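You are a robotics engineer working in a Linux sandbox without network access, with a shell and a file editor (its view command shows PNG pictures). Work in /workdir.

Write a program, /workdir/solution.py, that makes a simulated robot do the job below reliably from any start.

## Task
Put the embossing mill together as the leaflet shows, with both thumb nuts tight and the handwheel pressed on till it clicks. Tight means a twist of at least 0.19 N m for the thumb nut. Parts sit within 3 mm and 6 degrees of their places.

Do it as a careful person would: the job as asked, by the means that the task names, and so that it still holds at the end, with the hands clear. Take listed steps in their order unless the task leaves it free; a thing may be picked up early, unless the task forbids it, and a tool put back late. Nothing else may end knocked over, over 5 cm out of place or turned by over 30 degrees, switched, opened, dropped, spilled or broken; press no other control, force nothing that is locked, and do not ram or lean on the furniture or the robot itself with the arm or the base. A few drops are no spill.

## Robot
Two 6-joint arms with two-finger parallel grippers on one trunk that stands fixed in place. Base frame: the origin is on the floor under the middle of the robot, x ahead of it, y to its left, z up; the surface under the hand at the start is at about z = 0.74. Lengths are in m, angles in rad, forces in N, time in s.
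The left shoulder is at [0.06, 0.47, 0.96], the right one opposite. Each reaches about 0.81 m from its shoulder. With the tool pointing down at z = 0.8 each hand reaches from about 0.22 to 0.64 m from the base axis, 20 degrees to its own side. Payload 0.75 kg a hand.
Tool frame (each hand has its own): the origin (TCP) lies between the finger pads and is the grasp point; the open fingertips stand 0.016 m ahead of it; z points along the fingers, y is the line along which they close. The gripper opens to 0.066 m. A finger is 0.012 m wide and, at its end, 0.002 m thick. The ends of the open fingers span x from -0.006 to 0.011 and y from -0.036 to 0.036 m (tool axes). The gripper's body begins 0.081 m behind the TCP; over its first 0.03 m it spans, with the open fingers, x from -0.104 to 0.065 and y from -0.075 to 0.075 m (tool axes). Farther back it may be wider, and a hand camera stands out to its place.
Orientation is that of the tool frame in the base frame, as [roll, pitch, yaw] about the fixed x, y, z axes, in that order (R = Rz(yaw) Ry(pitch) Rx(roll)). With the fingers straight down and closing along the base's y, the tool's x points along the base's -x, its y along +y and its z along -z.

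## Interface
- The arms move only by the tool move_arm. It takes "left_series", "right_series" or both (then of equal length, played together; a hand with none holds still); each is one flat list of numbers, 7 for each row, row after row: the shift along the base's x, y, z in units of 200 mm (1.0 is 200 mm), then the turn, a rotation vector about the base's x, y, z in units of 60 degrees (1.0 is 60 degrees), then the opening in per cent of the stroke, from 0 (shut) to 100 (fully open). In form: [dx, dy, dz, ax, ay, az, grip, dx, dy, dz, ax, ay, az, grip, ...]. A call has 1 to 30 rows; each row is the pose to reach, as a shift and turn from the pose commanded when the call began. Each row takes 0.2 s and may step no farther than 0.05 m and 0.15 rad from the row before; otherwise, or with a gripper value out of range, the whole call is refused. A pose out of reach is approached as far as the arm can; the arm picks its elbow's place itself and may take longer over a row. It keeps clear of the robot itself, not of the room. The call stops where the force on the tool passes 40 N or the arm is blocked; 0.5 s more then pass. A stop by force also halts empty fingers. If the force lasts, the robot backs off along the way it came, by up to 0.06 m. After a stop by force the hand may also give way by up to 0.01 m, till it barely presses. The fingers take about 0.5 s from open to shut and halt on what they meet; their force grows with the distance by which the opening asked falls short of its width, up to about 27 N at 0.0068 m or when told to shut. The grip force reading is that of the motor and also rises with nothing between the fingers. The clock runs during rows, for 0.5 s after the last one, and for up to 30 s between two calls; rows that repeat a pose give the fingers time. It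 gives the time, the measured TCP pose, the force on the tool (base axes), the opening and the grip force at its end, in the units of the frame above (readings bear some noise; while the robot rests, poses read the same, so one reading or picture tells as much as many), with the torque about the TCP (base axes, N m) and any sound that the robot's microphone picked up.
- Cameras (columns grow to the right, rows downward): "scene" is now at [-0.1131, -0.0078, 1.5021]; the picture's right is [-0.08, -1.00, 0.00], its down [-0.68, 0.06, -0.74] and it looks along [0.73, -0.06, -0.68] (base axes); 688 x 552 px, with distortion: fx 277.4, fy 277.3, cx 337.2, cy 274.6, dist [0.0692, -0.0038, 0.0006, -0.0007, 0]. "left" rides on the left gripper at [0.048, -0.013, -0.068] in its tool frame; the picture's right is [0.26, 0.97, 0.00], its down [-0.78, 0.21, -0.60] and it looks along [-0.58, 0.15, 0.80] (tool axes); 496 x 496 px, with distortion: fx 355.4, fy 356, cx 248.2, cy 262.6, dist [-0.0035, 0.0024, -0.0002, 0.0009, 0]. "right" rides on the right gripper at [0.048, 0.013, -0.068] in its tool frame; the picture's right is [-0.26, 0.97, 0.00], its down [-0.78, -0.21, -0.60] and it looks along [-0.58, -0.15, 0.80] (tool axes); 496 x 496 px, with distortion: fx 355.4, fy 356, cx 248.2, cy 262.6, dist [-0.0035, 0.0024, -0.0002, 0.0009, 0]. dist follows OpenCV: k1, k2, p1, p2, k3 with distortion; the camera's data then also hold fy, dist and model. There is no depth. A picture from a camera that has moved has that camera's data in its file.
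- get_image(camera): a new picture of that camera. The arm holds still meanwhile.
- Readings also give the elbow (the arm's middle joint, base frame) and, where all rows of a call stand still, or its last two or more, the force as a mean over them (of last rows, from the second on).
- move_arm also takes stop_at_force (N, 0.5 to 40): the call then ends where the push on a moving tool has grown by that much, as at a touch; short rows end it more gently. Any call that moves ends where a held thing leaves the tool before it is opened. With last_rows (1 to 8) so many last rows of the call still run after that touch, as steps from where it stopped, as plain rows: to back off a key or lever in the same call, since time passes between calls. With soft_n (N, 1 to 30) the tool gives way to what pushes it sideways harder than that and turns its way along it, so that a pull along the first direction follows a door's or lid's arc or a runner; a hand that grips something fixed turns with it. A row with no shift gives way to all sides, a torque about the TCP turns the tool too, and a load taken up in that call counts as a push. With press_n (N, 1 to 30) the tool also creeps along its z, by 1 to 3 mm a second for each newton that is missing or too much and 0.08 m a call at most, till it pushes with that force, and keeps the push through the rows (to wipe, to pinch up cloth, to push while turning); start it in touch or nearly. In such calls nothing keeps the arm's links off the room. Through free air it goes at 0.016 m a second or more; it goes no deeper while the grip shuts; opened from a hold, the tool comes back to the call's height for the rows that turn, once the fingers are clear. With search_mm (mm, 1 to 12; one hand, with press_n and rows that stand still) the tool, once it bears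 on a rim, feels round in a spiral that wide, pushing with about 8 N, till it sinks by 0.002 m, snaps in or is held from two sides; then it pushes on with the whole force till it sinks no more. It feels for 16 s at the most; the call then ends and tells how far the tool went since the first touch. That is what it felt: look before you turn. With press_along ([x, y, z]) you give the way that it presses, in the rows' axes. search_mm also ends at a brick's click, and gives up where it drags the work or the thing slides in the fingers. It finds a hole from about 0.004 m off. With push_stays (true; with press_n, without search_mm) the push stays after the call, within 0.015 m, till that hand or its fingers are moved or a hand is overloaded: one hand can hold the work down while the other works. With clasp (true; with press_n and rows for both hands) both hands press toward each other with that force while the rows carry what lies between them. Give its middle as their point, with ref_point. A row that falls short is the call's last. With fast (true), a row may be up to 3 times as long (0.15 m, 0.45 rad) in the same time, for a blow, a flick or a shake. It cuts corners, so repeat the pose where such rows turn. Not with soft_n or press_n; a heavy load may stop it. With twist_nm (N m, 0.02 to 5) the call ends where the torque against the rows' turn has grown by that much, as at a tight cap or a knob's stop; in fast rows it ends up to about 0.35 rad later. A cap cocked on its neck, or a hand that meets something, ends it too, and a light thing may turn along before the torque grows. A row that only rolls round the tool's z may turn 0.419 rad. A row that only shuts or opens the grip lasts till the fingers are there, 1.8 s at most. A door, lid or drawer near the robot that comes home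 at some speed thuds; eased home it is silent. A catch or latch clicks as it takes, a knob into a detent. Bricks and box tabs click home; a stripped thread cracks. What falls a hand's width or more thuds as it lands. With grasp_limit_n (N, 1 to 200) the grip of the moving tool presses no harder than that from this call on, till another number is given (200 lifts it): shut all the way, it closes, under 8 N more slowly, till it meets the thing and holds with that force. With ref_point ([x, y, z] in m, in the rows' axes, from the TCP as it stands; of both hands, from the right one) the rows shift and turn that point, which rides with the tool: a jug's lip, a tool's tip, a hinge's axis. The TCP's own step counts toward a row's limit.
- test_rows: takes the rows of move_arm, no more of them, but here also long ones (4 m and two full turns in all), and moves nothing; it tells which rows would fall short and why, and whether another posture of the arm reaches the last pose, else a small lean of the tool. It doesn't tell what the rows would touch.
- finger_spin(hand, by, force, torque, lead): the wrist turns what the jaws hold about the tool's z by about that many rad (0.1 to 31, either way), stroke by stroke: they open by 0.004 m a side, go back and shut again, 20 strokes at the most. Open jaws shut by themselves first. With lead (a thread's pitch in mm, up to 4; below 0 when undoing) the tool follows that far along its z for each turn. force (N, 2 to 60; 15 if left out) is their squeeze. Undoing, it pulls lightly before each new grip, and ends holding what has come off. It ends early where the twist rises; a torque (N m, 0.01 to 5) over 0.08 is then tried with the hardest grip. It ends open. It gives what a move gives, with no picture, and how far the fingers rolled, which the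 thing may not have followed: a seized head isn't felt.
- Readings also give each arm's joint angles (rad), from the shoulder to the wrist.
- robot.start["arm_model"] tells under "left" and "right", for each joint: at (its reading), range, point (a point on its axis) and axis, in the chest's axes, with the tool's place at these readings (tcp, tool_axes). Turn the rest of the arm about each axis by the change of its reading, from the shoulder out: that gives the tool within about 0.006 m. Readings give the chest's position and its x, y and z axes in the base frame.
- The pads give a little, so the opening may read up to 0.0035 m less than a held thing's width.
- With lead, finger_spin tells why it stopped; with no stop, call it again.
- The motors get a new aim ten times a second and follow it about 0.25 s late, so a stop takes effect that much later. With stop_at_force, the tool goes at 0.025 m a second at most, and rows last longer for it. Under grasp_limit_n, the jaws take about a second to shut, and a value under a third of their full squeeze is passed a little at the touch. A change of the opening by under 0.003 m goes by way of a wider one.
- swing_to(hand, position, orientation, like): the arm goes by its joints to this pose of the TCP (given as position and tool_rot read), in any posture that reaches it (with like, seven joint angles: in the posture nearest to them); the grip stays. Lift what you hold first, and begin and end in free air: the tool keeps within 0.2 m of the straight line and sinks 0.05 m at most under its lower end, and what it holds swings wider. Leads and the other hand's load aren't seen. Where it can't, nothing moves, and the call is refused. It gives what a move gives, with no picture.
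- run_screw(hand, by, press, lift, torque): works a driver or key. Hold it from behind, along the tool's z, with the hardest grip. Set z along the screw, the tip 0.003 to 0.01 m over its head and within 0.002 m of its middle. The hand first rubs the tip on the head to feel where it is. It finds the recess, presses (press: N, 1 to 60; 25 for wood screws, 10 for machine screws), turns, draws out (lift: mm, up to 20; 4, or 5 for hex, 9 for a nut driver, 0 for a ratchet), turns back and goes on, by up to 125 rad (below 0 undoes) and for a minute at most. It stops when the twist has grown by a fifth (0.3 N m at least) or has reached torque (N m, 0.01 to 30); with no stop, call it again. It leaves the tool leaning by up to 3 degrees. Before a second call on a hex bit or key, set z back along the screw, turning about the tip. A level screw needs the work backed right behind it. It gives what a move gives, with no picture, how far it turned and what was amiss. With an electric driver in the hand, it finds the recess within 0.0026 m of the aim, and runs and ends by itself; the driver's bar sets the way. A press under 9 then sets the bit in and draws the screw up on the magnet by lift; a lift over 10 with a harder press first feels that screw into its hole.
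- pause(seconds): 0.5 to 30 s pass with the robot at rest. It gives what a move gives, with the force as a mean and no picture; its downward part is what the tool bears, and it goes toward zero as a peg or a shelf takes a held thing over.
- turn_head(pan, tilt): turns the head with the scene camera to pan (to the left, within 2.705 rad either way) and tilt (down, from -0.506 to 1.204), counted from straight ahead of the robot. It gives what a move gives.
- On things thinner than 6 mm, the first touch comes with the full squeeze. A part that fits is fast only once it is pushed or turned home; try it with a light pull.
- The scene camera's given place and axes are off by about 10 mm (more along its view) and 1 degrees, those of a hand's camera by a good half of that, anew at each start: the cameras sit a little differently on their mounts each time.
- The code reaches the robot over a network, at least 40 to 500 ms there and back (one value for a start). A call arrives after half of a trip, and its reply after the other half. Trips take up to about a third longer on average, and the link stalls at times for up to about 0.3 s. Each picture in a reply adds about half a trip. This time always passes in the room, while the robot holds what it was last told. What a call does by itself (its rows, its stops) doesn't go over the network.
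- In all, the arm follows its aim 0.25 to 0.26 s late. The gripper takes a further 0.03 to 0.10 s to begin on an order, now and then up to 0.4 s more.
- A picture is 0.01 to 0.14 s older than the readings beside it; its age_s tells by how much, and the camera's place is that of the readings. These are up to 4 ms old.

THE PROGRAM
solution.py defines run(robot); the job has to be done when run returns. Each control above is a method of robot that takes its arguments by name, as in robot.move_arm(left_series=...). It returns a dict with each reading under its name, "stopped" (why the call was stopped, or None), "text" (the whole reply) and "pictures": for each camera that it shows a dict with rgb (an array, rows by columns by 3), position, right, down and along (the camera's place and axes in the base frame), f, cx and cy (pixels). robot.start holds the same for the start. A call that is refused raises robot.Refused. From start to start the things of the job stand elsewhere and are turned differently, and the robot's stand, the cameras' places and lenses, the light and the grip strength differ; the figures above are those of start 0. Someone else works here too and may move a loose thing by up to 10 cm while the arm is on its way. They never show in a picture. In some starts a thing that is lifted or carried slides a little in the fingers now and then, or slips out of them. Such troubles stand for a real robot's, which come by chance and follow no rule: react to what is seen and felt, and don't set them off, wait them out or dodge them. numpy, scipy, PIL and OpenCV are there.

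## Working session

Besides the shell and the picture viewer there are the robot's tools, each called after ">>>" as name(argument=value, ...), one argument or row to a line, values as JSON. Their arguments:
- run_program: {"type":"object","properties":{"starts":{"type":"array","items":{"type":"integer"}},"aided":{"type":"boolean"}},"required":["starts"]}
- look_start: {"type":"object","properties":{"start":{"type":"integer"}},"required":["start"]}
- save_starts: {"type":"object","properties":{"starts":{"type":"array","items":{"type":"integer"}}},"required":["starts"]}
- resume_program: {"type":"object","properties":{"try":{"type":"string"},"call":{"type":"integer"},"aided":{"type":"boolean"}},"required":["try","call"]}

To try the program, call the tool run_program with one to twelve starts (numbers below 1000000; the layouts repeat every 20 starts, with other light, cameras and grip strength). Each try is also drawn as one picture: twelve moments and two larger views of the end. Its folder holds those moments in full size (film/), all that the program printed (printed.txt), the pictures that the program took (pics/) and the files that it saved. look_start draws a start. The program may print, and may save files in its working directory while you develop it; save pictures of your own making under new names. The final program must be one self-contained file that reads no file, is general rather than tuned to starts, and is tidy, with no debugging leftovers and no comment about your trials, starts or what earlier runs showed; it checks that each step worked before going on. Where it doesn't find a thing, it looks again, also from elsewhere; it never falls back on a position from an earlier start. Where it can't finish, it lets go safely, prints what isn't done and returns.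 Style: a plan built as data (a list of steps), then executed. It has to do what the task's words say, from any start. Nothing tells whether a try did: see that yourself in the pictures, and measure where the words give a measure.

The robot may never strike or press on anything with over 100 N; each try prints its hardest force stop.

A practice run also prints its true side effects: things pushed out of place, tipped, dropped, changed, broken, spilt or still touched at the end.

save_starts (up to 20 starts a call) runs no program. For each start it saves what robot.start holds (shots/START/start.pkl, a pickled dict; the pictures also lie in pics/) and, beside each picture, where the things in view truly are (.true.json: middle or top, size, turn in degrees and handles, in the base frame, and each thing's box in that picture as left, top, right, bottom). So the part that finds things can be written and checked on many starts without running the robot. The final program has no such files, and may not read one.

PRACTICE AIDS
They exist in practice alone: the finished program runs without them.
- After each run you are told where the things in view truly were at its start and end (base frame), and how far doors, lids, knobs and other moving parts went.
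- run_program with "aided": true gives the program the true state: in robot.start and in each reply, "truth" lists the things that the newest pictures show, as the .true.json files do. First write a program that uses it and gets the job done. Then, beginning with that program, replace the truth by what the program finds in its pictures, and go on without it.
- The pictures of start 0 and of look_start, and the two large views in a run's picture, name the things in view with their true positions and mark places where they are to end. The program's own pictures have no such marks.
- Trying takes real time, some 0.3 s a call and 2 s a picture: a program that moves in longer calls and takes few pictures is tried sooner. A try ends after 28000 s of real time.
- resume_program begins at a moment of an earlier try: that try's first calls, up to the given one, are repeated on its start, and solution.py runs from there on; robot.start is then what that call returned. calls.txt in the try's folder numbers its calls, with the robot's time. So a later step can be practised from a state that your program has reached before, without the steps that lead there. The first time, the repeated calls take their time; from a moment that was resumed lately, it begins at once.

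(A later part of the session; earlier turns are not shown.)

View /workdir/pics/m.png

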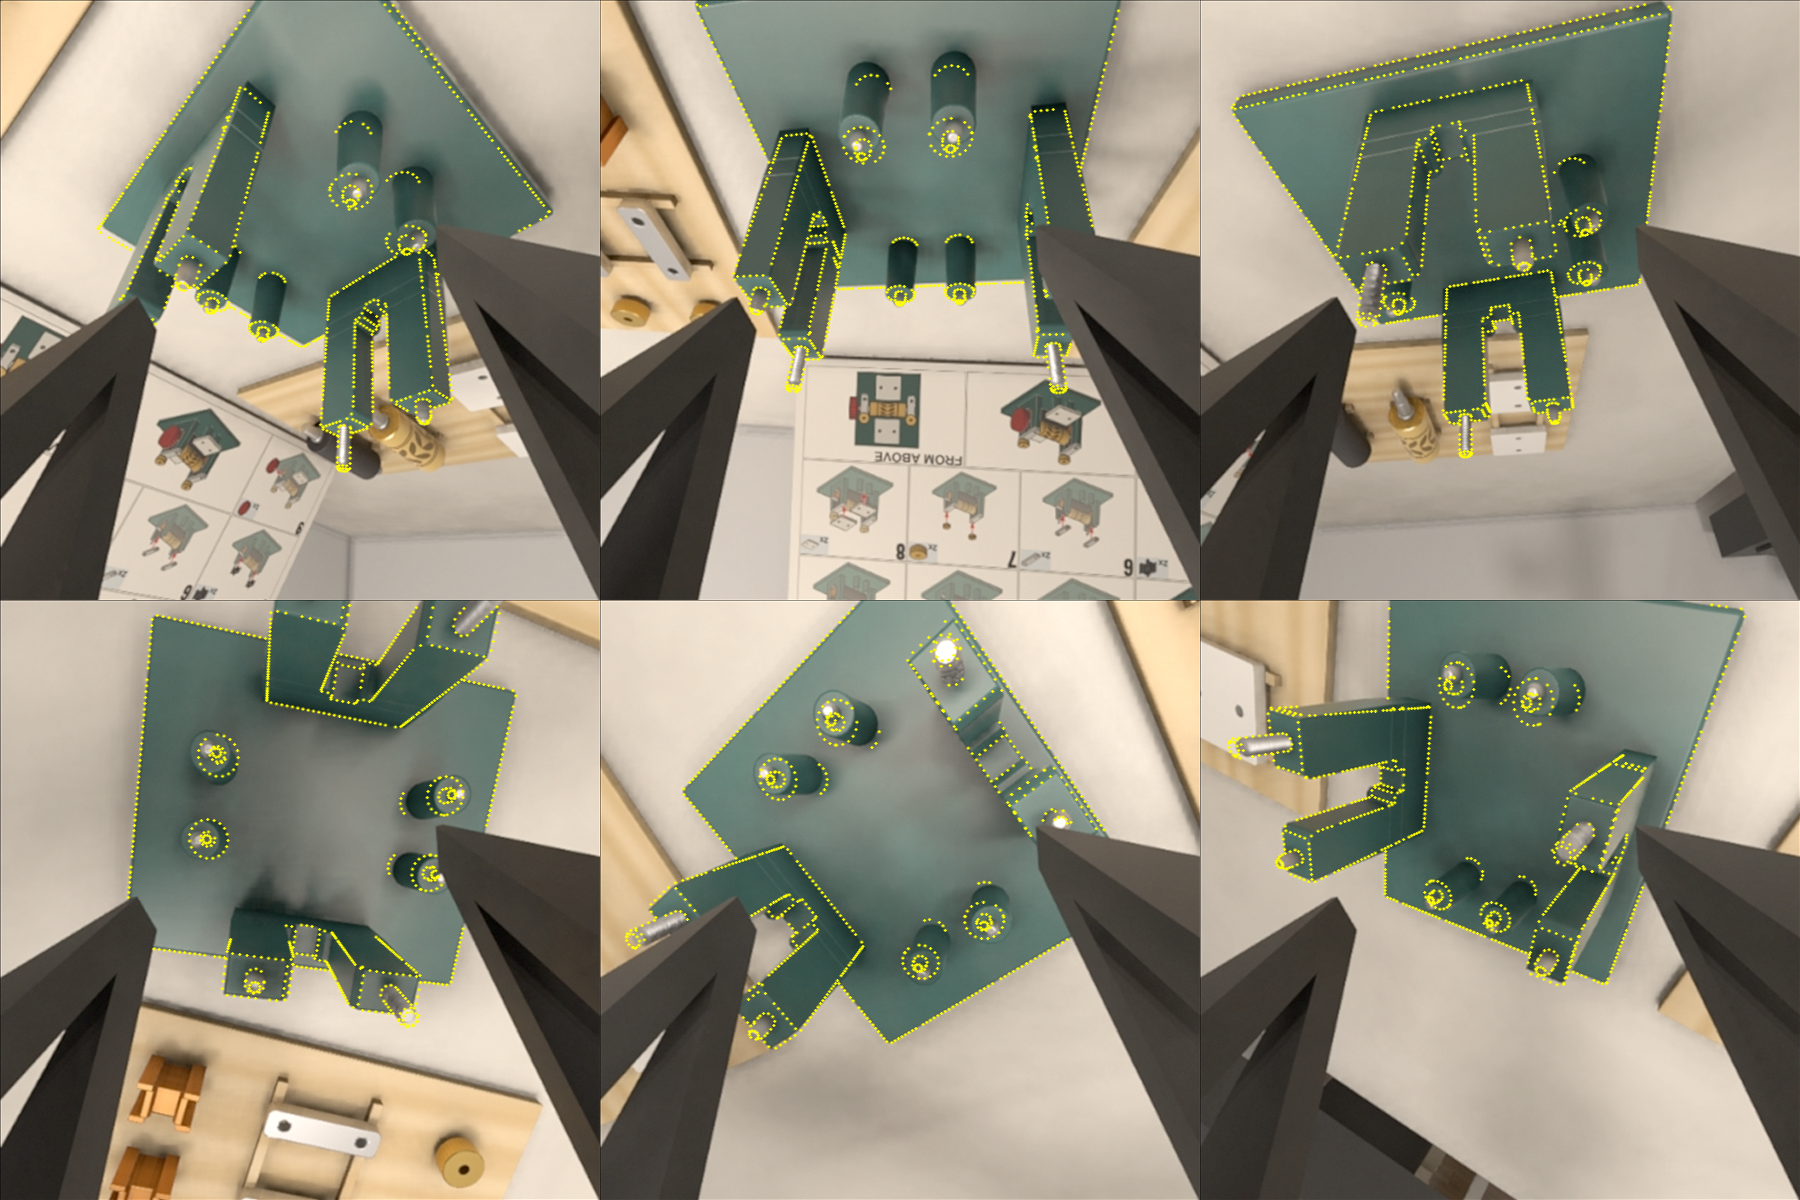

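```bash
cd /workdir; ls; ls src runs; cat src/a_geometry.py src/b_solids.py
```

```text
base.py
dev.py
ex1.py
fr.pkl
kin0.py
mont.py
mount.pkl
pics
pm.py
runs
shots
solution.py
src
start0
t.py
tab.py
runs:
002_start1
003_start0
004_start0
005_start0
006_start0
007_start0
007_start1
007_start2
008_start0
009_start0
010_start0

src:
a_geometry.py
b_solids.py
d_fitting.py
"""Puts the embossing mill together with two arms and their hand cameras.

All lengths are in mm, poses are 4x4 matrices.  Parts are found by fitting small
solid models to the edges in the pictures; every move near a part is steered by
such a fit.
"""
from dataclasses import dataclass, field

import cv2
import numpy as np
from scipy.spatial.transform import Rotation

# ---------------------------------------------------------------- geometry

EX, EY, EZ = np.eye(3)


def unit(v):
    v = np.asarray(v, float)
    return v / (np.linalg.norm(v, axis=-1, keepdims=True) + 1e-12)


def rotation(vector):
    return Rotation.from_rotvec(vector).as_matrix()


def rotvec(matrix):
    return Rotation.from_matrix(matrix[:3, :3]).as_rotvec()


def pose(position=(0, 0, 0), axes=np.eye(3)):
    T = np.eye(4)
    T[:3, :3], T[:3, 3] = axes, position
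    return T


def shift(x=0.0, y=0.0, z=0.0):
    return pose((x, y, z))


def turn(axis, degrees):
    return pose(axes=rotation(np.radians(degrees) * np.asarray(axis, float)))


def inv(T):
    return pose(-T[:3, :3].T @ T[:3, 3], T[:3, :3].T)


def apply(T, points):
    return np.asarray(points, float) @ T[:3, :3].T + T[:3, 3]


def nudged(T, twist):
    """T shifted by twist[:3] and turned about its own origin by twist[3:]."""
    return pose(T[:3, 3] + twist[:3], rotation(twist[3:]) @ T[:3, :3])


def difference(A, B):
    """The twist that takes B to A."""
    return np.r_[A[:3, 3] - B[:3, 3], rotvec(A[:3, :3] @ B[:3, :3].T)]


def angle(a, b):
    return float(np.degrees(np.arccos(np.clip(unit(a) @ unit(b), -1, 1))))


def heading(T):
    return float(np.degrees(np.arctan2(T[1, 0], T[0, 0])))


def wrapped(degrees, period=360.0):
    return (degrees + period / 2) % period - period / 2


def spread(mm, degrees, axes=np.eye(3)):
    """Covariance of a twist, from standard deviations along and about the given axes."""
    sd = np.r_[np.broadcast_to(mm, 3), np.radians(np.broadcast_to(degrees, 3))]
    B = np.kron(np.eye(2), axes[:3, :3]) * sd
    return B @ B.T


def carried(cov, origin, point):
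    """Covariance of a twist about origin, as a twist about another point."""
    A = np.eye(6)
    A[:3, 3:] = np.cross(np.eye(3), np.asarray(point) - origin).T
    return A @ cov @ A.T


# ---------------------------------------------------------------- solid models

class Shape:
    """A union of convex solids, with points along its edges."""

    SIDES = 14

    def __init__(self, spacing=1.5):
        self.spacing = spacing
        self.solids, self.stuff, self.corners = [], [], []
        self.edges, self.cones = [], []

    def _solid(self, low, high, stuff):
        low, high = np.array(low, float), np.array(high, float)
        points = np.r_[low, high]
        faces = [low, high] + [np.array([low[i - 1], low[i], high[i], high[i - 1]]) for i in range(len(low))]
        planes = []
        for face in faces:
            middle = face.mean(0)
            normal = unit(np.cross(face - middle, np.roll(face, -1, 0) - middle).sum(0))
            normal *= np.sign(normal @ (middle - points.mean(0)))
            planes.append(np.r_[normal, (points @ normal).max()])
        self.solids.append(np.array(planes + [planes[0]] * (self.SIDES + 2 - len(planes))))
        self.stuff.append(stuff)
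        self.corners.append(points)

    def line(self, a, b):
        a, b = np.array(a, float), np.array(b, float)
        count = max(1, round(np.linalg.norm(b - a) / self.spacing - 0.3))
        along = (np.arange(count)[:, None] + 0.8) / (count + 0.6)
        self.edges.append(np.c_[a + along * (b - a), np.tile(unit(b - a), (count, 1)), np.zeros(count)])

    def circle(self, centre, axis, radius, mark=False):
        """A round edge; a mark is one that needs no crease in the solids, like the rim of a hole."""
        count = max(10, round(2 * np.pi * radius / self.spacing))
        out = self._ring(axis, count)
        self.edges.append(np.c_[np.array(centre) + radius * out, np.cross(axis, out), np.full(count, mark)])

    @staticmethod
    def _ring(axis, count):
        u = np.roll(axis, 1)
        phase = np.arange(count)[:, None] * 2 * np.pi / count
        return np.cos(phase) * u + np.sin(phase) * np.cross(axis, u)

    def loft(self, low, high, stuff, edges=True):
        self._solid(low, high, stuff)
        for i in range(len(low) if edges else 0):
            self.line(low[i - 1], low[i])
            self.line(high[i - 1], high[i])
            self.line(low[i], high[i])

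    def box(self, x, y, z, stuff, top=None, edges=True):
        """A box over the given spans; top gives other x and y spans for its upper face."""
        def face(x, y, z):
            return [(x[0], y[0], z), (x[1], y[0], z), (x[1], y[1], z), (x[0], y[1], z)]
        self.loft(face(x, y, z[0]), face(*(top or (x, y)), z[1]), stuff, edges)

    def lathe(self, origin, axis, profile, stuff):
        """A turned body; the profile lists (place along the axis, radius)."""
        ring = self._ring(axis, self.SIDES)
        for (s0, r0), (s1, r1) in zip(profile, profile[1:]):
            if s0 != s1:
                a, b = origin + s0 * axis, origin + s1 * axis
                self._solid(a + r0 * ring, b + r1 * ring, stuff)
                self.cones.append((a, b, r0, r1))
        for s, r in profile:
            self.circle(origin + s * axis, axis, r)

    def done(self):
        self.planes = np.array(self.solids, np.float32)
        self.stuff = np.array(self.stuff)
        self.middles = np.array([(c.min(0) + c.max(0)) / 2 for c in self.corners])
        self.radii = np.array([np.linalg.norm(c - m, axis=1).max() for c, m in zip(self.corners, self.middles)])
        self.edges = np.concatenate(self.edges or [np.zeros((0, 7))])
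        return self

    def outline(self, eye):
        """Edge points, their tangents and marks, with the outlines of round solids seen from eye."""
        found = [self.edges]
        for a, b, r0, r1 in self.cones:
            length, axis = np.linalg.norm(b - a), unit(b - a)
            height = (eye - a) @ axis
            across = eye - a - height * axis
            cos = np.clip((r0 + (r1 - r0) * height / length) / (np.linalg.norm(across) + 1e-9), -1, 1)
            count = max(1, round(length / self.spacing - 0.3))
            along = (np.arange(count)[:, None] + 0.8) / (count + 0.6)
            for side in (-1, 1):
                out = cos * unit(across) + side * np.sqrt(1 - cos * cos) * np.cross(axis, unit(across))
                start, end = a + r0 * out, b + r1 * out
                found.append(np.c_[start + along * (end - start), np.tile(unit(end - start), (count, 1)),
                                   np.zeros(count)])
        found = np.concatenate(found)
        return found[:, :3], found[:, 3:6], found[:, 6] > 0

    def cast(self, eye, rays):
        """For unit rays from eye: distance, stuff and surface normal of the first hit."""
        distance, stuff, normal = np.full(len(rays), np.inf), np.zeros(len(rays), int), np.zeros((len(rays), 3))
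        to = self.middles - eye
        ray, solid = np.nonzero((to * to).sum(1) - (rays @ to.T) ** 2 < self.radii ** 2)
        planes = self.planes[solid]
        rate = np.einsum('npk,nk->np', planes[..., :3], rays[ray].astype(np.float32)) + 1e-12
        t = (self.planes[..., 3] - self.planes[..., :3] @ eye.astype(np.float32))[solid] / rate
        entering = np.where(rate < 0, t, -np.inf)
        enter = entering.max(1, initial=-np.inf)
        hit = np.nonzero((enter > 0) & (enter < np.where(rate > 0, t, np.inf).min(1, initial=np.inf)))[0]
        hit = hit[np.argsort(-enter[hit])]
        distance[ray[hit]], stuff[ray[hit]] = enter[hit], self.stuff[solid[hit]]
        normal[ray[hit]] = planes[hit, entering[hit].argmax(1), :3]
        return distance, stuff, normal

    def depth(self, points):
        """How far points lie inside the shape; outside it is negative."""
        return (self.planes[..., 3, None] - self.planes[..., :3] @ points.T.astype(np.float32)).min(1).max(0)


def cast(bodies, eye, rays):
    """The first hits among (shape, pose) pairs."""
    distance, stuff, normal = np.full(len(rays), np.inf), np.zeros(len(rays), int), np.zeros((len(rays), 3))
    for shape, T in bodies:
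        d, s, n = shape.cast(apply(inv(T), eye), rays @ T[:3, :3])
        nearer = d < distance
        distance[nearer], stuff[nearer], normal[nearer] = d[nearer], s[nearer], n[nearer] @ T[:3, :3].T
    return distance, stuff, normal
```

```bash
cd /workdir; cat src/d_fitting.py; cat dev.py pm.py
```

```text
# ---------------------------------------------------------------- fitting models to pictures

@dataclass
class Fit:
    pose: np.ndarray
    cov: np.ndarray
    score: float        # share of the expected edges that the picture shows
    count: int          # number of expected edge points


class Picture:
    """One picture, with its camera's pose and the solids that ride in front of the camera."""

    BINS = 8

    def __init__(self, data, camera=None, fingers=()):
        self.rgb = np.asarray(data['rgb'])
        self.size = np.array(self.rgb.shape[1::-1])
        self.focal = np.array([data['f'], data.get('fy', data['f'])])
        self.centre = np.array([data['cx'], data['cy']])
        self.dist = np.array(data.get('dist', np.zeros(5)), float)
        self.camera = self.reported(data) if camera is None else camera
        self.fingers = list(fingers)
        self.smooth = cv2.GaussianBlur(self.rgb.astype(np.float32), (0, 0), 0.9)
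        mixed = self.smooth @ np.array([[0.4, 1.5, 0], [0.4, -1.5, 1.2], [0.2, 0, -1.2]], np.float32)
        self.dx, self.dy = (cv2.Sobel(mixed, -1, a, 1 - a, scale=0.125) for a in (1, 0))
        self.level = 1.2 + 0.022 * cv2.GaussianBlur(mixed[..., 0], (0, 0), 3)
        self._maps = {}

    @staticmethod
    def reported(data):
        axes = np.array([data['right'], data['down'], data['along']]).T
        return pose(np.array(data['position']) * 1000, Rotation.from_matrix(axes).as_matrix())

    @property
    def eye(self):
        return self.camera[:3, 3]

    def project(self, points):
        c = apply(inv(self.camera), points)
        x, y = np.moveaxis(np.clip(c[..., :2] / np.maximum(c[..., 2:], 1e-3), -3, 3), -1, 0)
        k1, k2, p1, p2, k3 = self.dist
        r = x * x + y * y
        radial = 1 + np.minimum(r, 4) * (k1 + np.minimum(r, 4) * (k2 + r * k3))
        return self.centre + self.focal * np.stack([x * radial + 2 * p1 * x * y + p2 * (r + 2 * x * x),
                                                    y * radial + 2 * p2 * x * y + p1 * (r + 2 * y * y)], -1)

    def rays(self, pixels):
        flat = ((np.array(pixels, float).reshape(-1, 1, 2) - self.centre) / self.focal)
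        flat = cv2.undistortPoints(flat, np.eye(3), self.dist)[:, 0]
        return unit(np.c_[flat, np.ones(len(flat))] @ self.camera[:3, :3].T)

    def on_plane(self, pixels, z):
        rays = self.rays(pixels)
        return self.eye + rays * (z - self.eye[2]) / np.minimum(rays[:, 2:], -1e-3)

    def inside(self, pixels, margin=3):
        return ((pixels > margin) & (pixels < self.size - 1 - margin)).all(-1)

    @staticmethod
    def sample(image, pixels):
        pixels = np.asarray(pixels, np.float32)
        return cv2.remap(image, pixels[..., 0], pixels[..., 1], cv2.INTER_LINEAR, borderMode=cv2.BORDER_REPLICATE)

    def edge_maps(self, blur):
        """For each edge direction, how near each pixel is to such an edge."""
        if blur not in self._maps:
            xx, xy, yy = ((a * b).sum(-1) for a, b in ((self.dx, self.dx), (self.dx, self.dy), (self.dy, self.dy)))
            disc = cv2.getStructuringElement(cv2.MORPH_ELLIPSE, (2 * (blur // 2) + 1,) * 2)
            maps = []
            for phase in np.arange(self.BINS) * np.pi / self.BINS:
                c, s = np.cos(phase), np.sin(phase)
                across = c * c * xx + 2 * c * s * xy + s * s * yy
                strength = np.maximum(across - 3 * (xx + yy - across), 0).astype(np.float32)
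                near = cv2.GaussianBlur(cv2.dilate(strength / (strength + self.level ** 2), disc), (0, 0), blur / 2)
                near -= 0.5 * cv2.blur(near, (4 * blur + 5,) * 2)
                near[[0, -1], :] = near[:, [0, -1]] = 0.15
                maps.append(near)
            self._maps[blur] = np.array(maps)
        return self._maps[blur]


class Edges:
    """The edge points of a shape that a picture should show."""

    def __init__(self, picture, shape, T, others=(), limit=700):
        self.picture = picture
        points, tangents, marks = shape.outline(apply(inv(T), picture.eye))
        world = apply(T, points)
        pixels = picture.project(world)
        along = picture.project(world + 0.1 * tangents @ T[:3, :3].T) - pixels
        distance = np.linalg.norm(world - picture.eye, axis=1)
        density = np.linalg.norm(along, axis=1) * 10 * distance / picture.focal[0]
        keep = np.nonzero(picture.inside(pixels) & (density > 0.25) & (distance > 20))[0]
        keep = keep[np.linspace(0, len(keep) - 1, min(len(keep), 3 * limit)).astype(int)]
        self.points, self.tangents, self.weight = points[:0], tangents[:0], np.zeros(0)
        if len(keep) == 0:
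            return
        bodies = [(shape, T)] + list(others) + picture.fingers
        keep = keep[cast(bodies, picture.eye, picture.rays(pixels[keep]))[0] > distance[keep] - 1.0]
        if len(keep) == 0:
            return
        normals = unit(along[keep] @ [[0, 1], [-1, 0]])
        (d0, s0, n0), (d1, s1, n1) = (cast(bodies, picture.eye, picture.rays(pixels[keep] + k * normals))
                                      for k in (-1.6, 1.6))
        step = np.abs(np.minimum(d0, 1e4) - np.minimum(d1, 1e4))
        weight = np.select([marks[keep] | (s0 != s1), (n0 * n1).sum(1) < 0.8, step > 6], [1.0, 0.6, 0.3], 0.0)
        weight *= (np.minimum(d0, d1) > distance[keep] - 4) & (s0 != GUARD) & (s1 != GUARD)
        self.index = keep[weight > 0]
        self.points, self.tangents = points[self.index], tangents[self.index]
        self.weight = (weight * np.minimum(density[keep], 1))[weight > 0]
        self.sides = np.c_[s0, s1][weight > 0]

    def linearise(self, T):
        """Pixels, normals in the picture, and how the pixels move with a twist of T."""
        project, arm = self.picture.project, self.points @ T[:3, :3].T
        world = arm + T[:3, 3]
        pixels = project(world)
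        rate = np.stack([project(world + 0.05 * e) - pixels for e in np.eye(3)], -1) * 20
        normals = unit(np.einsum('nij,nj->ni', rate, self.tangents @ T[:3, :3].T) @ [[0, 1], [-1, 0]])
        return pixels, normals, np.concatenate([rate, np.cross(arm[:, None], rate)], -1)

    def match(self, pixels, normals, reach):
        """The offset of the likeliest edge along each normal, and how clear that edge is."""
        picture = self.picture
        offsets = np.arange(-np.ceil(2 * reach + 1), np.ceil(2 * reach + 1) + 0.1, 0.5)
        line = pixels[:, None] + offsets[:, None] * normals[:, None]
        tangents = (normals @ [[0, -1], [1, 0]])[:, None]
        dx, dy = (sum(picture.sample(d, line + k * tangents) for k in (-1.5, 0, 1.5)) / 3
                  for d in (picture.dx, picture.dy))
        nx, ny = normals[:, 0, None, None], normals[:, 1, None, None]
        across, along = ((dx * nx + dy * ny) ** 2).sum(-1), ((dy * nx - dx * ny) ** 2).sum(-1)
        strength = np.maximum(across - 2 * along, 0)
        clear = strength / (strength + picture.sample(picture.level, pixels[:, None]) ** 2)
        peak = np.zeros_like(clear)
        peak[:, 1:-1] = (across[:, 1:-1] >= across[:, :-2]) & (across[:, 1:-1] > across[:, 2:])
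        best = (peak * clear * strength ** 0.15 * np.exp(-0.5 * (offsets / reach) ** 2)).argmax(1)
        best, rows = np.clip(best, 1, len(offsets) - 2), np.arange(len(best))
        a, b, c = (np.sqrt(across[rows, best + k]) for k in (-1, 0, 1))
        between = np.clip(0.5 * (a - c) / np.minimum(a - 2 * b + c, -1e-6), -1, 1)
        return offsets[best] + 0.5 * between, (clear * peak)[rows, best]

    def refine(self, T, prior, information, reaches):
        """Robust least squares of the pose against the picture's edges and the prior."""
        for reach in reaches:
            pixels, normals, rate = self.linearise(T)
            offset, clear = self.match(pixels, normals, reach)
            J = np.einsum('ni,nik->nk', normals, rate)
            step = np.zeros(6)
            for _ in range(3):
                agree = 1 / (1 + ((offset - J @ step) / (0.6 * reach)) ** 2) ** 2
                w = self.weight * clear * agree * 0.35
                H = information + J.T @ (J * w[:, None])
                step = np.linalg.solve(H, J.T @ (w * offset) + information @ difference(prior, T))
            T = nudged(T, step)
        shown = clear * np.exp(-0.5 * ((offset - J @ step) / 0.9) ** 2)
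        return Fit(T, np.linalg.inv(H), float(shown @ self.weight / (self.weight.sum() + 8)), len(shown))

    def search(self, T, cov, keep=5):
        """Likely poses within the prior's spread, by a random search over blurred edge maps."""
        rng = np.random.default_rng(0)
        pixels, normals, rate = self.linearise(T)
        root = np.linalg.cholesky(cov)
        some = rng.choice(len(pixels), min(len(pixels), 220), replace=False, p=self.weight / self.weight.sum())
        pixels, normals, weight = pixels[some], normals[some], self.weight[some] / self.weight[some].sum()
        rate = (rate[some] @ root).reshape(-1, 6)
        bins = np.round(np.arctan2(normals[:, 1], normals[:, 0]) * Picture.BINS / np.pi).astype(int) % Picture.BINS
        metric = rate.T @ rate / len(some)

        def rate_all(guesses, blur):
            at = (guesses @ rate.T).astype(np.float32).reshape(len(guesses), -1, 2) + (pixels + 0.5).astype(np.float32)
            at = np.clip(at.astype(np.int32), 0, self.picture.size - 1)
            return self.picture.edge_maps(blur)[bins, at[..., 1], at[..., 0]] @ weight - 0.004 * (guesses ** 2).sum(1)

        def best_apart(guesses, scores, count, gap):
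            chosen = []
            while len(chosen) < count and np.isfinite(scores.max()):
                chosen.append(guesses[scores.argmax()])
                away = guesses - chosen[-1]
                scores = np.where(((away @ metric) * away).sum(1) < gap ** 2, -np.inf, scores)
            return np.array(chosen)

        guesses = rng.normal(size=(int(np.clip(12 * np.trace(metric), 300, 6000)), 6)) * 1.2
        guesses = best_apart(guesses, rate_all(guesses, 8), 4 * keep, 7)
        for blur, stride, count in ((8, 4.0, 3 * keep), (4, 2.5, 3 * keep), (4, 1.6, 2 * keep), (2, 1.2, keep)):
            steps = rng.normal(size=(len(guesses), 90, 6)) @ np.linalg.cholesky(
                np.linalg.inv(metric / stride ** 2 + 2 * np.eye(6))).T
            guesses = np.r_[guesses, (guesses[:, None] + steps).reshape(-1, 6)]
            guesses = best_apart(guesses, rate_all(guesses, blur), count, blur + 1)
        return [nudged(T, root @ g) for g in guesses]


def fit(picture, shape, prior, cov, others=(), keep=5):
    """The pose of a shape in a picture, given a prior pose and its covariance."""
    edges = Edges(picture, shape, prior, others)
    if len(edges.points) < 15:
        return Fit(prior, cov, 0.0, len(edges.points))
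    information = np.linalg.inv(cov)

    def merit(found):
        off = difference(found.pose, prior)
        return found.score - 0.003 * off @ information @ off

    fits = []
    for start in [prior] + edges.search(prior, cov, keep):
        fits.append(edges.refine(start, prior, information, (3, 2, 1.5, 1.2)))
    results = []
    for found in sorted(fits, key=merit)[-2:]:
        for reaches in ((2.5, 1.8, 1.3), (1.3, 1.0, 1.0)):
            edges = Edges(picture, shape, found.pose, others)
            found = (edges.refine(found.pose, prior, information, reaches) if len(edges.points) >= 15
                     else Fit(prior, cov, 0.0, len(edges.points)))
        results.append(found)
    return max(results, key=merit)


import pickle,json,glob,sys,time
def load_src(*names):
    for f in sorted(glob.glob('/workdir/src/*.py')):
        if not names or f.split('/')[-1][0] in names: exec(compile(open(f).read(),f,'exec'),globals())
load_src()
np.set_printoptions(precision=2,suppress=True,linewidth=170)
def logs(run): return pickle.load(open(glob.glob(f'/workdir/runs/{run}*')[0]+'/log.pkl','rb'))
def mont(ims,cols=3,size=None,out='/workdir/pics/m.png'):
    if size: ims=[cv2.resize(i,(size,size),interpolation=cv2.INTER_CUBIC if size>i.shape[0] else cv2.INTER_AREA) for i in ims]
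    ims=list(ims)
    while len(ims)%cols: ims.append(ims[0]*0)
    cv2.imwrite(out,np.vstack([np.hstack(ims[i:i+cols]) for i in range(0,len(ims),cols)]))
def zoom(rgb,c=None,half=248,size=600,gamma=0.7,pts=(),text=''):
    c=np.array([247.5,247.5] if c is None else c); k=size/(2*half)
    M=np.array([[k,0,size/2-k*c[0]],[0,k,size/2-k*c[1]]])
    im=cv2.warpAffine(np.ascontiguousarray(rgb[:,:,::-1]),M,(size,size),flags=cv2.INTER_CUBIC)
    im=(255*(im/255.)**gamma).astype(np.uint8)
    for P,col in pts:
        for p in np.array(P).reshape(-1,2):
            q=M[:,:2]@p+M[:,2]
            if np.isfinite(q).all() and abs(q).max()<5000: cv2.circle(im,(int(q[0]*16),int(q[1]*16)),14,col,-1,cv2.LINE_AA,4)
    if text: cv2.putText(im,text,(5,18),0,0.55,(0,0,255),2)
    return im
# parametric models for measuring
from dev import *
import dev
GREEN,STEEL,BRONZE,BLACK,BRASS,WHITE,RED,WOOD,FINGER,GUARD=range(1,11)
dev.GUARD=GUARD
V=lambda *a:np.array(a,float)
def frame(p):
    s=Shape(2.5)
    s.box((-75,75),(-86,86),(0,p['base']),GREEN)
    for sx in(-1,1):
        x=sx*p['hx']; xs=(x-p['ht'],x+p['ht'])
        s.box(xs,(-p['hy'],p['hy']),(p['base'],p['floor']),GREEN)
        for sy in(-1,1):
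            s.box(xs,(sy*p['notch'],sy*p['hy']),(p['floor'],p['step']),GREEN)
            s.box(xs,(sy*p['slot'],sy*p['hy']),(p['step'],p['top']-p['ch']),GREEN)
            s.box(xs,(sy*p['slot'],sy*p['hy']),(p['top']-p['ch'],p['top']),GREEN,top=(xs,(sy*(p['slot']+p['cw']),sy*p['hy'])))
            o=V(sx*p['px'],sy*p['py'],0)
            s.lathe(o,EZ,[(p['base'],p['pr']),(p['pz'],p['pr'])],GREEN)
            s.lathe(o,EZ,[(p['pz'],p['qr']),(p['qz']-2.5,p['qr']),(p['qz'],p['qr']-1.3)],STEEL)
        s.lathe(V(x,-p['sy'],0),EZ,[(p['top'],p['dr']),(p['dz']-2.5,p['dr']),(p['dz'],p['dr']-1.3)],STEEL)
        s.lathe(V(x,p['sy'],0),EZ,[(p['top'],p['sr']),(p['sz']-1,p['sr']),(p['sz'],p['sr']-0.8)],STEEL)
    return s.done()
FR=dict(base=10,hx=56,ht=7,hy=32,floor=28,notch=5.5,step=36,slot=10,top=92,ch=3,cw=3,px=16,py=47,pr=8,pz=44,qr=2.6,qz=51,sy=22,dr=3,dz=101,sr=3,sz=114)
def show(pic,shape,T,others=(),half=None,size=600,text='',gamma=0.7):
    e=Edges(pic,shape,T,others); px=pic.project(apply(T,e.points)) if len(e.points) else np.zeros((0,2))
    c=None if half is None else pic.project(T[:3,3])
    return zoom(pic.rgb,c,half or 248,size,gamma,[(px,(0,255,255))],text)
def bundle(build,P,obs,free,reaches=(4,3,2,1.5,1.2,1,1),sd=2.0):
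    """obs: list of [picture, T, others]; refines poses (weak prior) and free params"""
    P=dict(P); P0=dict(P)
    for reach in reaches:
        s=build(P); ds=[]
        for k in free:
            for eps in(0.003,-0.003):
                t=build({**P,k:P[k]+eps})
                if len(t.outline(V(100,200,300))[0])==len(s.outline(V(100,200,300))[0]): break
            ds.append((t,eps))
        n=len(free); H=np.eye(n)/sd**2; g=np.array([P0[k]-P[k] for k in free])/sd**2; back=[];sc=[]
        for o in obs:
            pic,T,others=o[:3]
            e=Edges(pic,s,T,others)
            if len(e.points)<20: back.append(None); continue
            px,nr,rate=e.linearise(T); off,clear=e.match(px,nr,reach)
            J=np.einsum('ni,nik->nk',nr,rate); eye=apply(inv(T),pic.eye)
            D=np.array([((pic.project(apply(T,t.outline(eye)[0][e.index]))-px)*nr).sum(1)/eps for t,eps in ds]).T
            w=e.weight*clear/(1+(off/(0.6*reach))**2)**2*0.35
            A=J.T@(J*w[:,None])+np.linalg.inv(spread(5,3)); B=J.T@(D*w[:,None]); a=J.T@(w*off)
            H+=D.T@(D*w[:,None])-B.T@np.linalg.solve(A,B); g+=D.T@(w*off)-B.T@np.linalg.solve(A,a); back.append((A,B,a))
            sc.append((clear*np.exp(-.5*(off/.9)**2))@e.weight/e.weight.sum())
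        d=np.linalg.solve(H,g)
        for k,x in zip(free,d): P[k]+=x
        for o,b in zip(obs,back):
            if b: o[1]=nudged(o[1],np.linalg.solve(b[0],b[2]-b[1]@d))
    print('score',np.round(sc,2))
    print({k:round(float(P[k]),2) for k in P},'sd',np.sqrt(np.diag(np.linalg.inv(H))))
    return P
def fingers(w):
    s=Shape()
    for sg in(1,-1):
        def sec(z,x0,x1,y0,y1): return [(x0,sg*(w/2+y0),z),(x1,sg*(w/2+y0),z),(x1,sg*(w/2+y1),z),(x0,sg*(w/2+y1),z)]
        a,b,c=sec(16.3,-2.5,7.8,-0.6,2.5),sec(-35,-22,18,4.8,26),sec(-52,-28,25,6,28)
        s.loft(a,b,GUARD,False); s.loft(b,c,GUARD,False); s.loft(c,sec(-75,-28,22,8,28),GUARD,False)
    return s.done()
M,CAMFIT,_=pickle.load(open('/workdir/mount.pkl','rb'))
def picture(d,start=0):
    h=d['cam']; pic=Picture(d['pic'])
    tool=pic.camera@inv(M[h]); mount=shift(2.6)@nudged(M[h],CAMFIT[start,h])
    pic.camera=tool@mount; pic.tool=tool; pic.fingers=[(fingers(d[h+'_grip_width']*1000),tool)]
    return pic
def planar(x,y,z,yaw): return shift(x,y,z)@turn(EZ,yaw)
```

```bash
cd /workdir; cat base.py; cat runs/009_start0/solution.py | sed -n '/^def run/,$p' | head -120
```

```text
import numpy as np, cv2, pickle
from scipy.spatial.transform import Rotation as Rot
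np.set_printoptions(precision=4,suppress=True,linewidth=160)
DOWN=np.array([[-1.,0,0],[0,1,0],[0,0,-1]])
def rz(d): return Rot.from_euler('z',d,degrees=True).as_matrix()
def ry(d): return Rot.from_euler('y',d,degrees=True).as_matrix()
def rx(d): return Rot.from_euler('x',d,degrees=True).as_matrix()
def unit(v): v=np.array(v,float); return v/np.linalg.norm(v)
SH={'left':np.array([0.06,0.47,0.96]),'right':np.array([0.06,-0.47,0.96])}
L1=np.hypot(0.0596,0.3);A1=np.arctan2(0.0596,0.3);L2=0.3;L3=0.1998
LIM=np.array([[-3.05433, 3.05433], [-1.81514, 1.22173], [0.03491, 3.10669], [-3.05433, 3.05433], [-1.8326, 2.19911], [-3.05433, 3.05433]])
def ik(h,p,R):
    w=np.array(p)-L3*R[:,2]-SH[h]; D=np.linalg.norm(w)
    if D>L1+L2-1e-4: return None
    q0=np.arctan2(w[1],w[0]); r=np.hypot(w[0],w[1])
    e=np.arccos((D*D-L1*L1-L2*L2)/(2*L1*L2))
    a=np.arctan2(r,w[2])-np.arctan2(L2*np.sin(e),L1+L2*np.cos(e))
    q1=a-A1; q3=e+A1
    M=(rz(np.degrees(q0))@ry(np.degrees(q1+q3))).T@R
    q4,q5,q6=Rot.from_matrix(M).as_euler('ZYZ')
    if abs(q4)>np.pi/2+0.6: q4-=np.sign(q4)*np.pi; q5=-q5; q6-=np.sign(q6)*np.pi
    s=1 if h=='right' else -1
    return np.array([s*q0,q1,q3,s*q4,q5,s*q6])
def reach(h,p,R): return np.linalg.norm(np.array(p)-L3*R[:,2]-SH[h])
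CAM={'left':(np.array([0.048,-0.013,-0.068]),np.array([[0.26,0.97,0],[-0.78,0.21,-0.60],[-0.58,0.15,0.80]]).T),
     'right':(np.array([0.048,0.013,-0.068]),np.array([[-0.26,0.97,0],[-0.78,-0.21,-0.60],[-0.58,-0.15,0.80]]).T)}
CAM={h:(p,Rot.from_matrix(R).as_matrix()) for h,(p,R) in CAM.items()}
def look_pose(h,c,t,rolls=range(-180,180,10),lift=8,zmin=0.885):
    z=unit(np.array(t)-c); best=None
    for r in rolls:
        x=unit(np.cross(z,[0.3,0,1.])); Rc=np.array([x,np.cross(z,x),z]).T@rz(r)@rx(-lift)
        R=Rc@CAM[h][1].T; p=np.array(c)-R@CAM[h][0]
        q=ik(h,p,R)
        if q is None or (q<LIM[:,0]+.1).any() or (q>LIM[:,1]-.1).any(): continue
        if p[2]<zmin or (p-L3*R[:,2])[2]<0.92: continue
        cost=max(0,reach(h,p,R)-0.56)*50+abs(q[3])*.3+abs(q[5])*.1
        if best is None or cost<best[0]: best=(cost,p,R,q)
    return best
LOG=[]
class Bot:
    def __init__(s,robot):
        s.r=robot; s.last=robot.start
        s.cmd={h:s.pose(h) for h in('left','right')}
        s.grip={'left':100,'right':100}
    def pose(s,h):
        return np.array(s.last[h+'_position']),Rot.from_euler('xyz',s.last[h+'_tool_rot']).as_matrix()
    def report(s,h):
        p,R=s.cmd[h]
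        pm,Rm=s.pose(h)
        print(h,'cmd',np.round(p,4),'err mm',np.round((pm-p)*1e3,1),'deg',np.round(np.degrees(Rot.from_matrix(Rm@R.T).as_rotvec()),1),'F',s.last[h+'_contact_force'],'w',s.last[h+'_grip_width'],s.last['stopped'] or '',
          [l for l in s.last['text'].split('\n') if not l.startswith(('t:','left_','right_','chest','head','left joints','right joints'))])
    def swing(s,h,p,R):
        try:
            s.last=s.r.swing_to(hand=h,position=[float(x) for x in p],orientation=[float(x) for x in Rot.from_matrix(R).as_euler('xyz')])
        except s.r.Refused as e:
            print('refused',e); return False
        s.cmd[h]=(np.array(p),R); s.report(h); return True
    def move(s,h,p=None,R=None,grip=None,step=0.04,hold=0,**kw):
        p0,R0=s.cmd[h]
        p=p0 if p is None else np.array(p,float); R=R0 if R is None else R
        g=s.grip[h] if grip is None else grip
        d=p-p0; w=Rot.from_matrix(R@R0.T).as_rotvec()
        n=max(1,int(np.ceil(max(np.linalg.norm(d)/step,np.linalg.norm(w)/0.13))))
        rows=[]
        for i in list(range(1,n+1))+[n]*hold:
            rows+=list(d*i/n/0.2)+list(w*i/n/np.radians(60))+[g]
        s.last=s.r.move_arm(**{h+'_series':[float(x) for x in rows]},**kw)
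        s.cmd[h]=(p,R); s.grip[h]=g
        s.report(h)
        return s.last
    def shot(s,cam,tag=''):
        r=s.r.get_image(camera=cam)
        d={k:v for k,v in s.last.items() if k not in('pictures','text')}
        d.update({k:v for k,v in r.items() if k!='pictures'})
        d['pic']=r['pictures'][cam]; d['cam']=cam; d['tag']=tag
        LOG.append(d)
        return r
    def look(s,h,c,t,tag='',**kw):
        b=look_pose(h,np.array(c),t,**kw)
        if b is None: print('no pose',c,t); return
        if s.swing(h,b[1],b[2]): s.shot(h,tag)
def dump():
    pickle.dump(LOG,open('log.pkl','wb'))
def fk(h,q):
    s=1 if h=='right' else -1
    d=np.degrees(q)
    R0=rz(s*d[0]);R1=R0@ry(d[1]);R2=R1@ry(d[2]);R=R2@rz(s*d[3])@ry(d[4])@rz(s*d[5])
    return SH[h]+R1@[0.0596,0,0.3]+R2@[0,0,L2]+R@[0,0,L3],R
def jmove(b,h,qs,**kw):
    p0,R0=b.cmd[h]; rows=[]
    for q in qs:
        p,R=fk(h,q)
        rows+=list((p-p0)/0.2)+list(Rot.from_matrix(R@R0.T).as_rotvec()/np.radians(60))+[b.grip[h]]
    b.last=b.r.move_arm(**{h+'_series':[float(x) for x in rows]},**kw); b.cmd[h]=(p,R)
def qread(b,h):
    q=np.array(b.last[h+'_joint angles'])[[0,1,3,4,5,6]]
    p=fk(h,q)[0]; J=np.array([(fk(h,q+e*1e-5)[0]-p)/1e-5 for e in np.eye(6)]).T
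    return q+J.T@np.linalg.solve(J@J.T+np.eye(3)*0.01,np.array(b.last[h+'_position'])-p)
def run(robot):
    b=Bot(robot)
    b.move('left',[0.36,0.30,1.0],DOWN)
    h='right'; rng=np.random.default_rng(2)
    b.swing(h,[0.32,-0.04,0.94],DOWN); b.move(h,[0.32,-0.04,0.87],DOWN)
    s=Servo(b,h); s.u[1]=BAND[1]
    W=1/np.array([.0002,.0002,.0007,.008,.008,.008])
    for k in range(8):
        P=np.array([0.32,-0.04,0.86])+rng.uniform(-3e-3,3e-3,3); out=''
        for i in range(7):
            e=s.err(P,DOWN); out+=' (%.1f %.1f %.1f|%.1f)'%(*(e[:3]*1e3),np.degrees(np.linalg.norm(e[3:])))
            if np.hypot(e[0],e[1])<0.00025 and abs(e[2])<0.001: break
            s.step(s.solve(e,W))
        print(out)
        if k%2:
            out='down'
            for i in range(6):
                P=P-[0,0,0.003]; s.step(s.solve(s.err(P,DOWN),W),rows=3)
                e=s.err(P,DOWN); out+=' (%.1f %.1f %.1f|%.1f)'%(*(e[:3]*1e3),np.degrees(np.linalg.norm(e[3:])))
            print(out)
```

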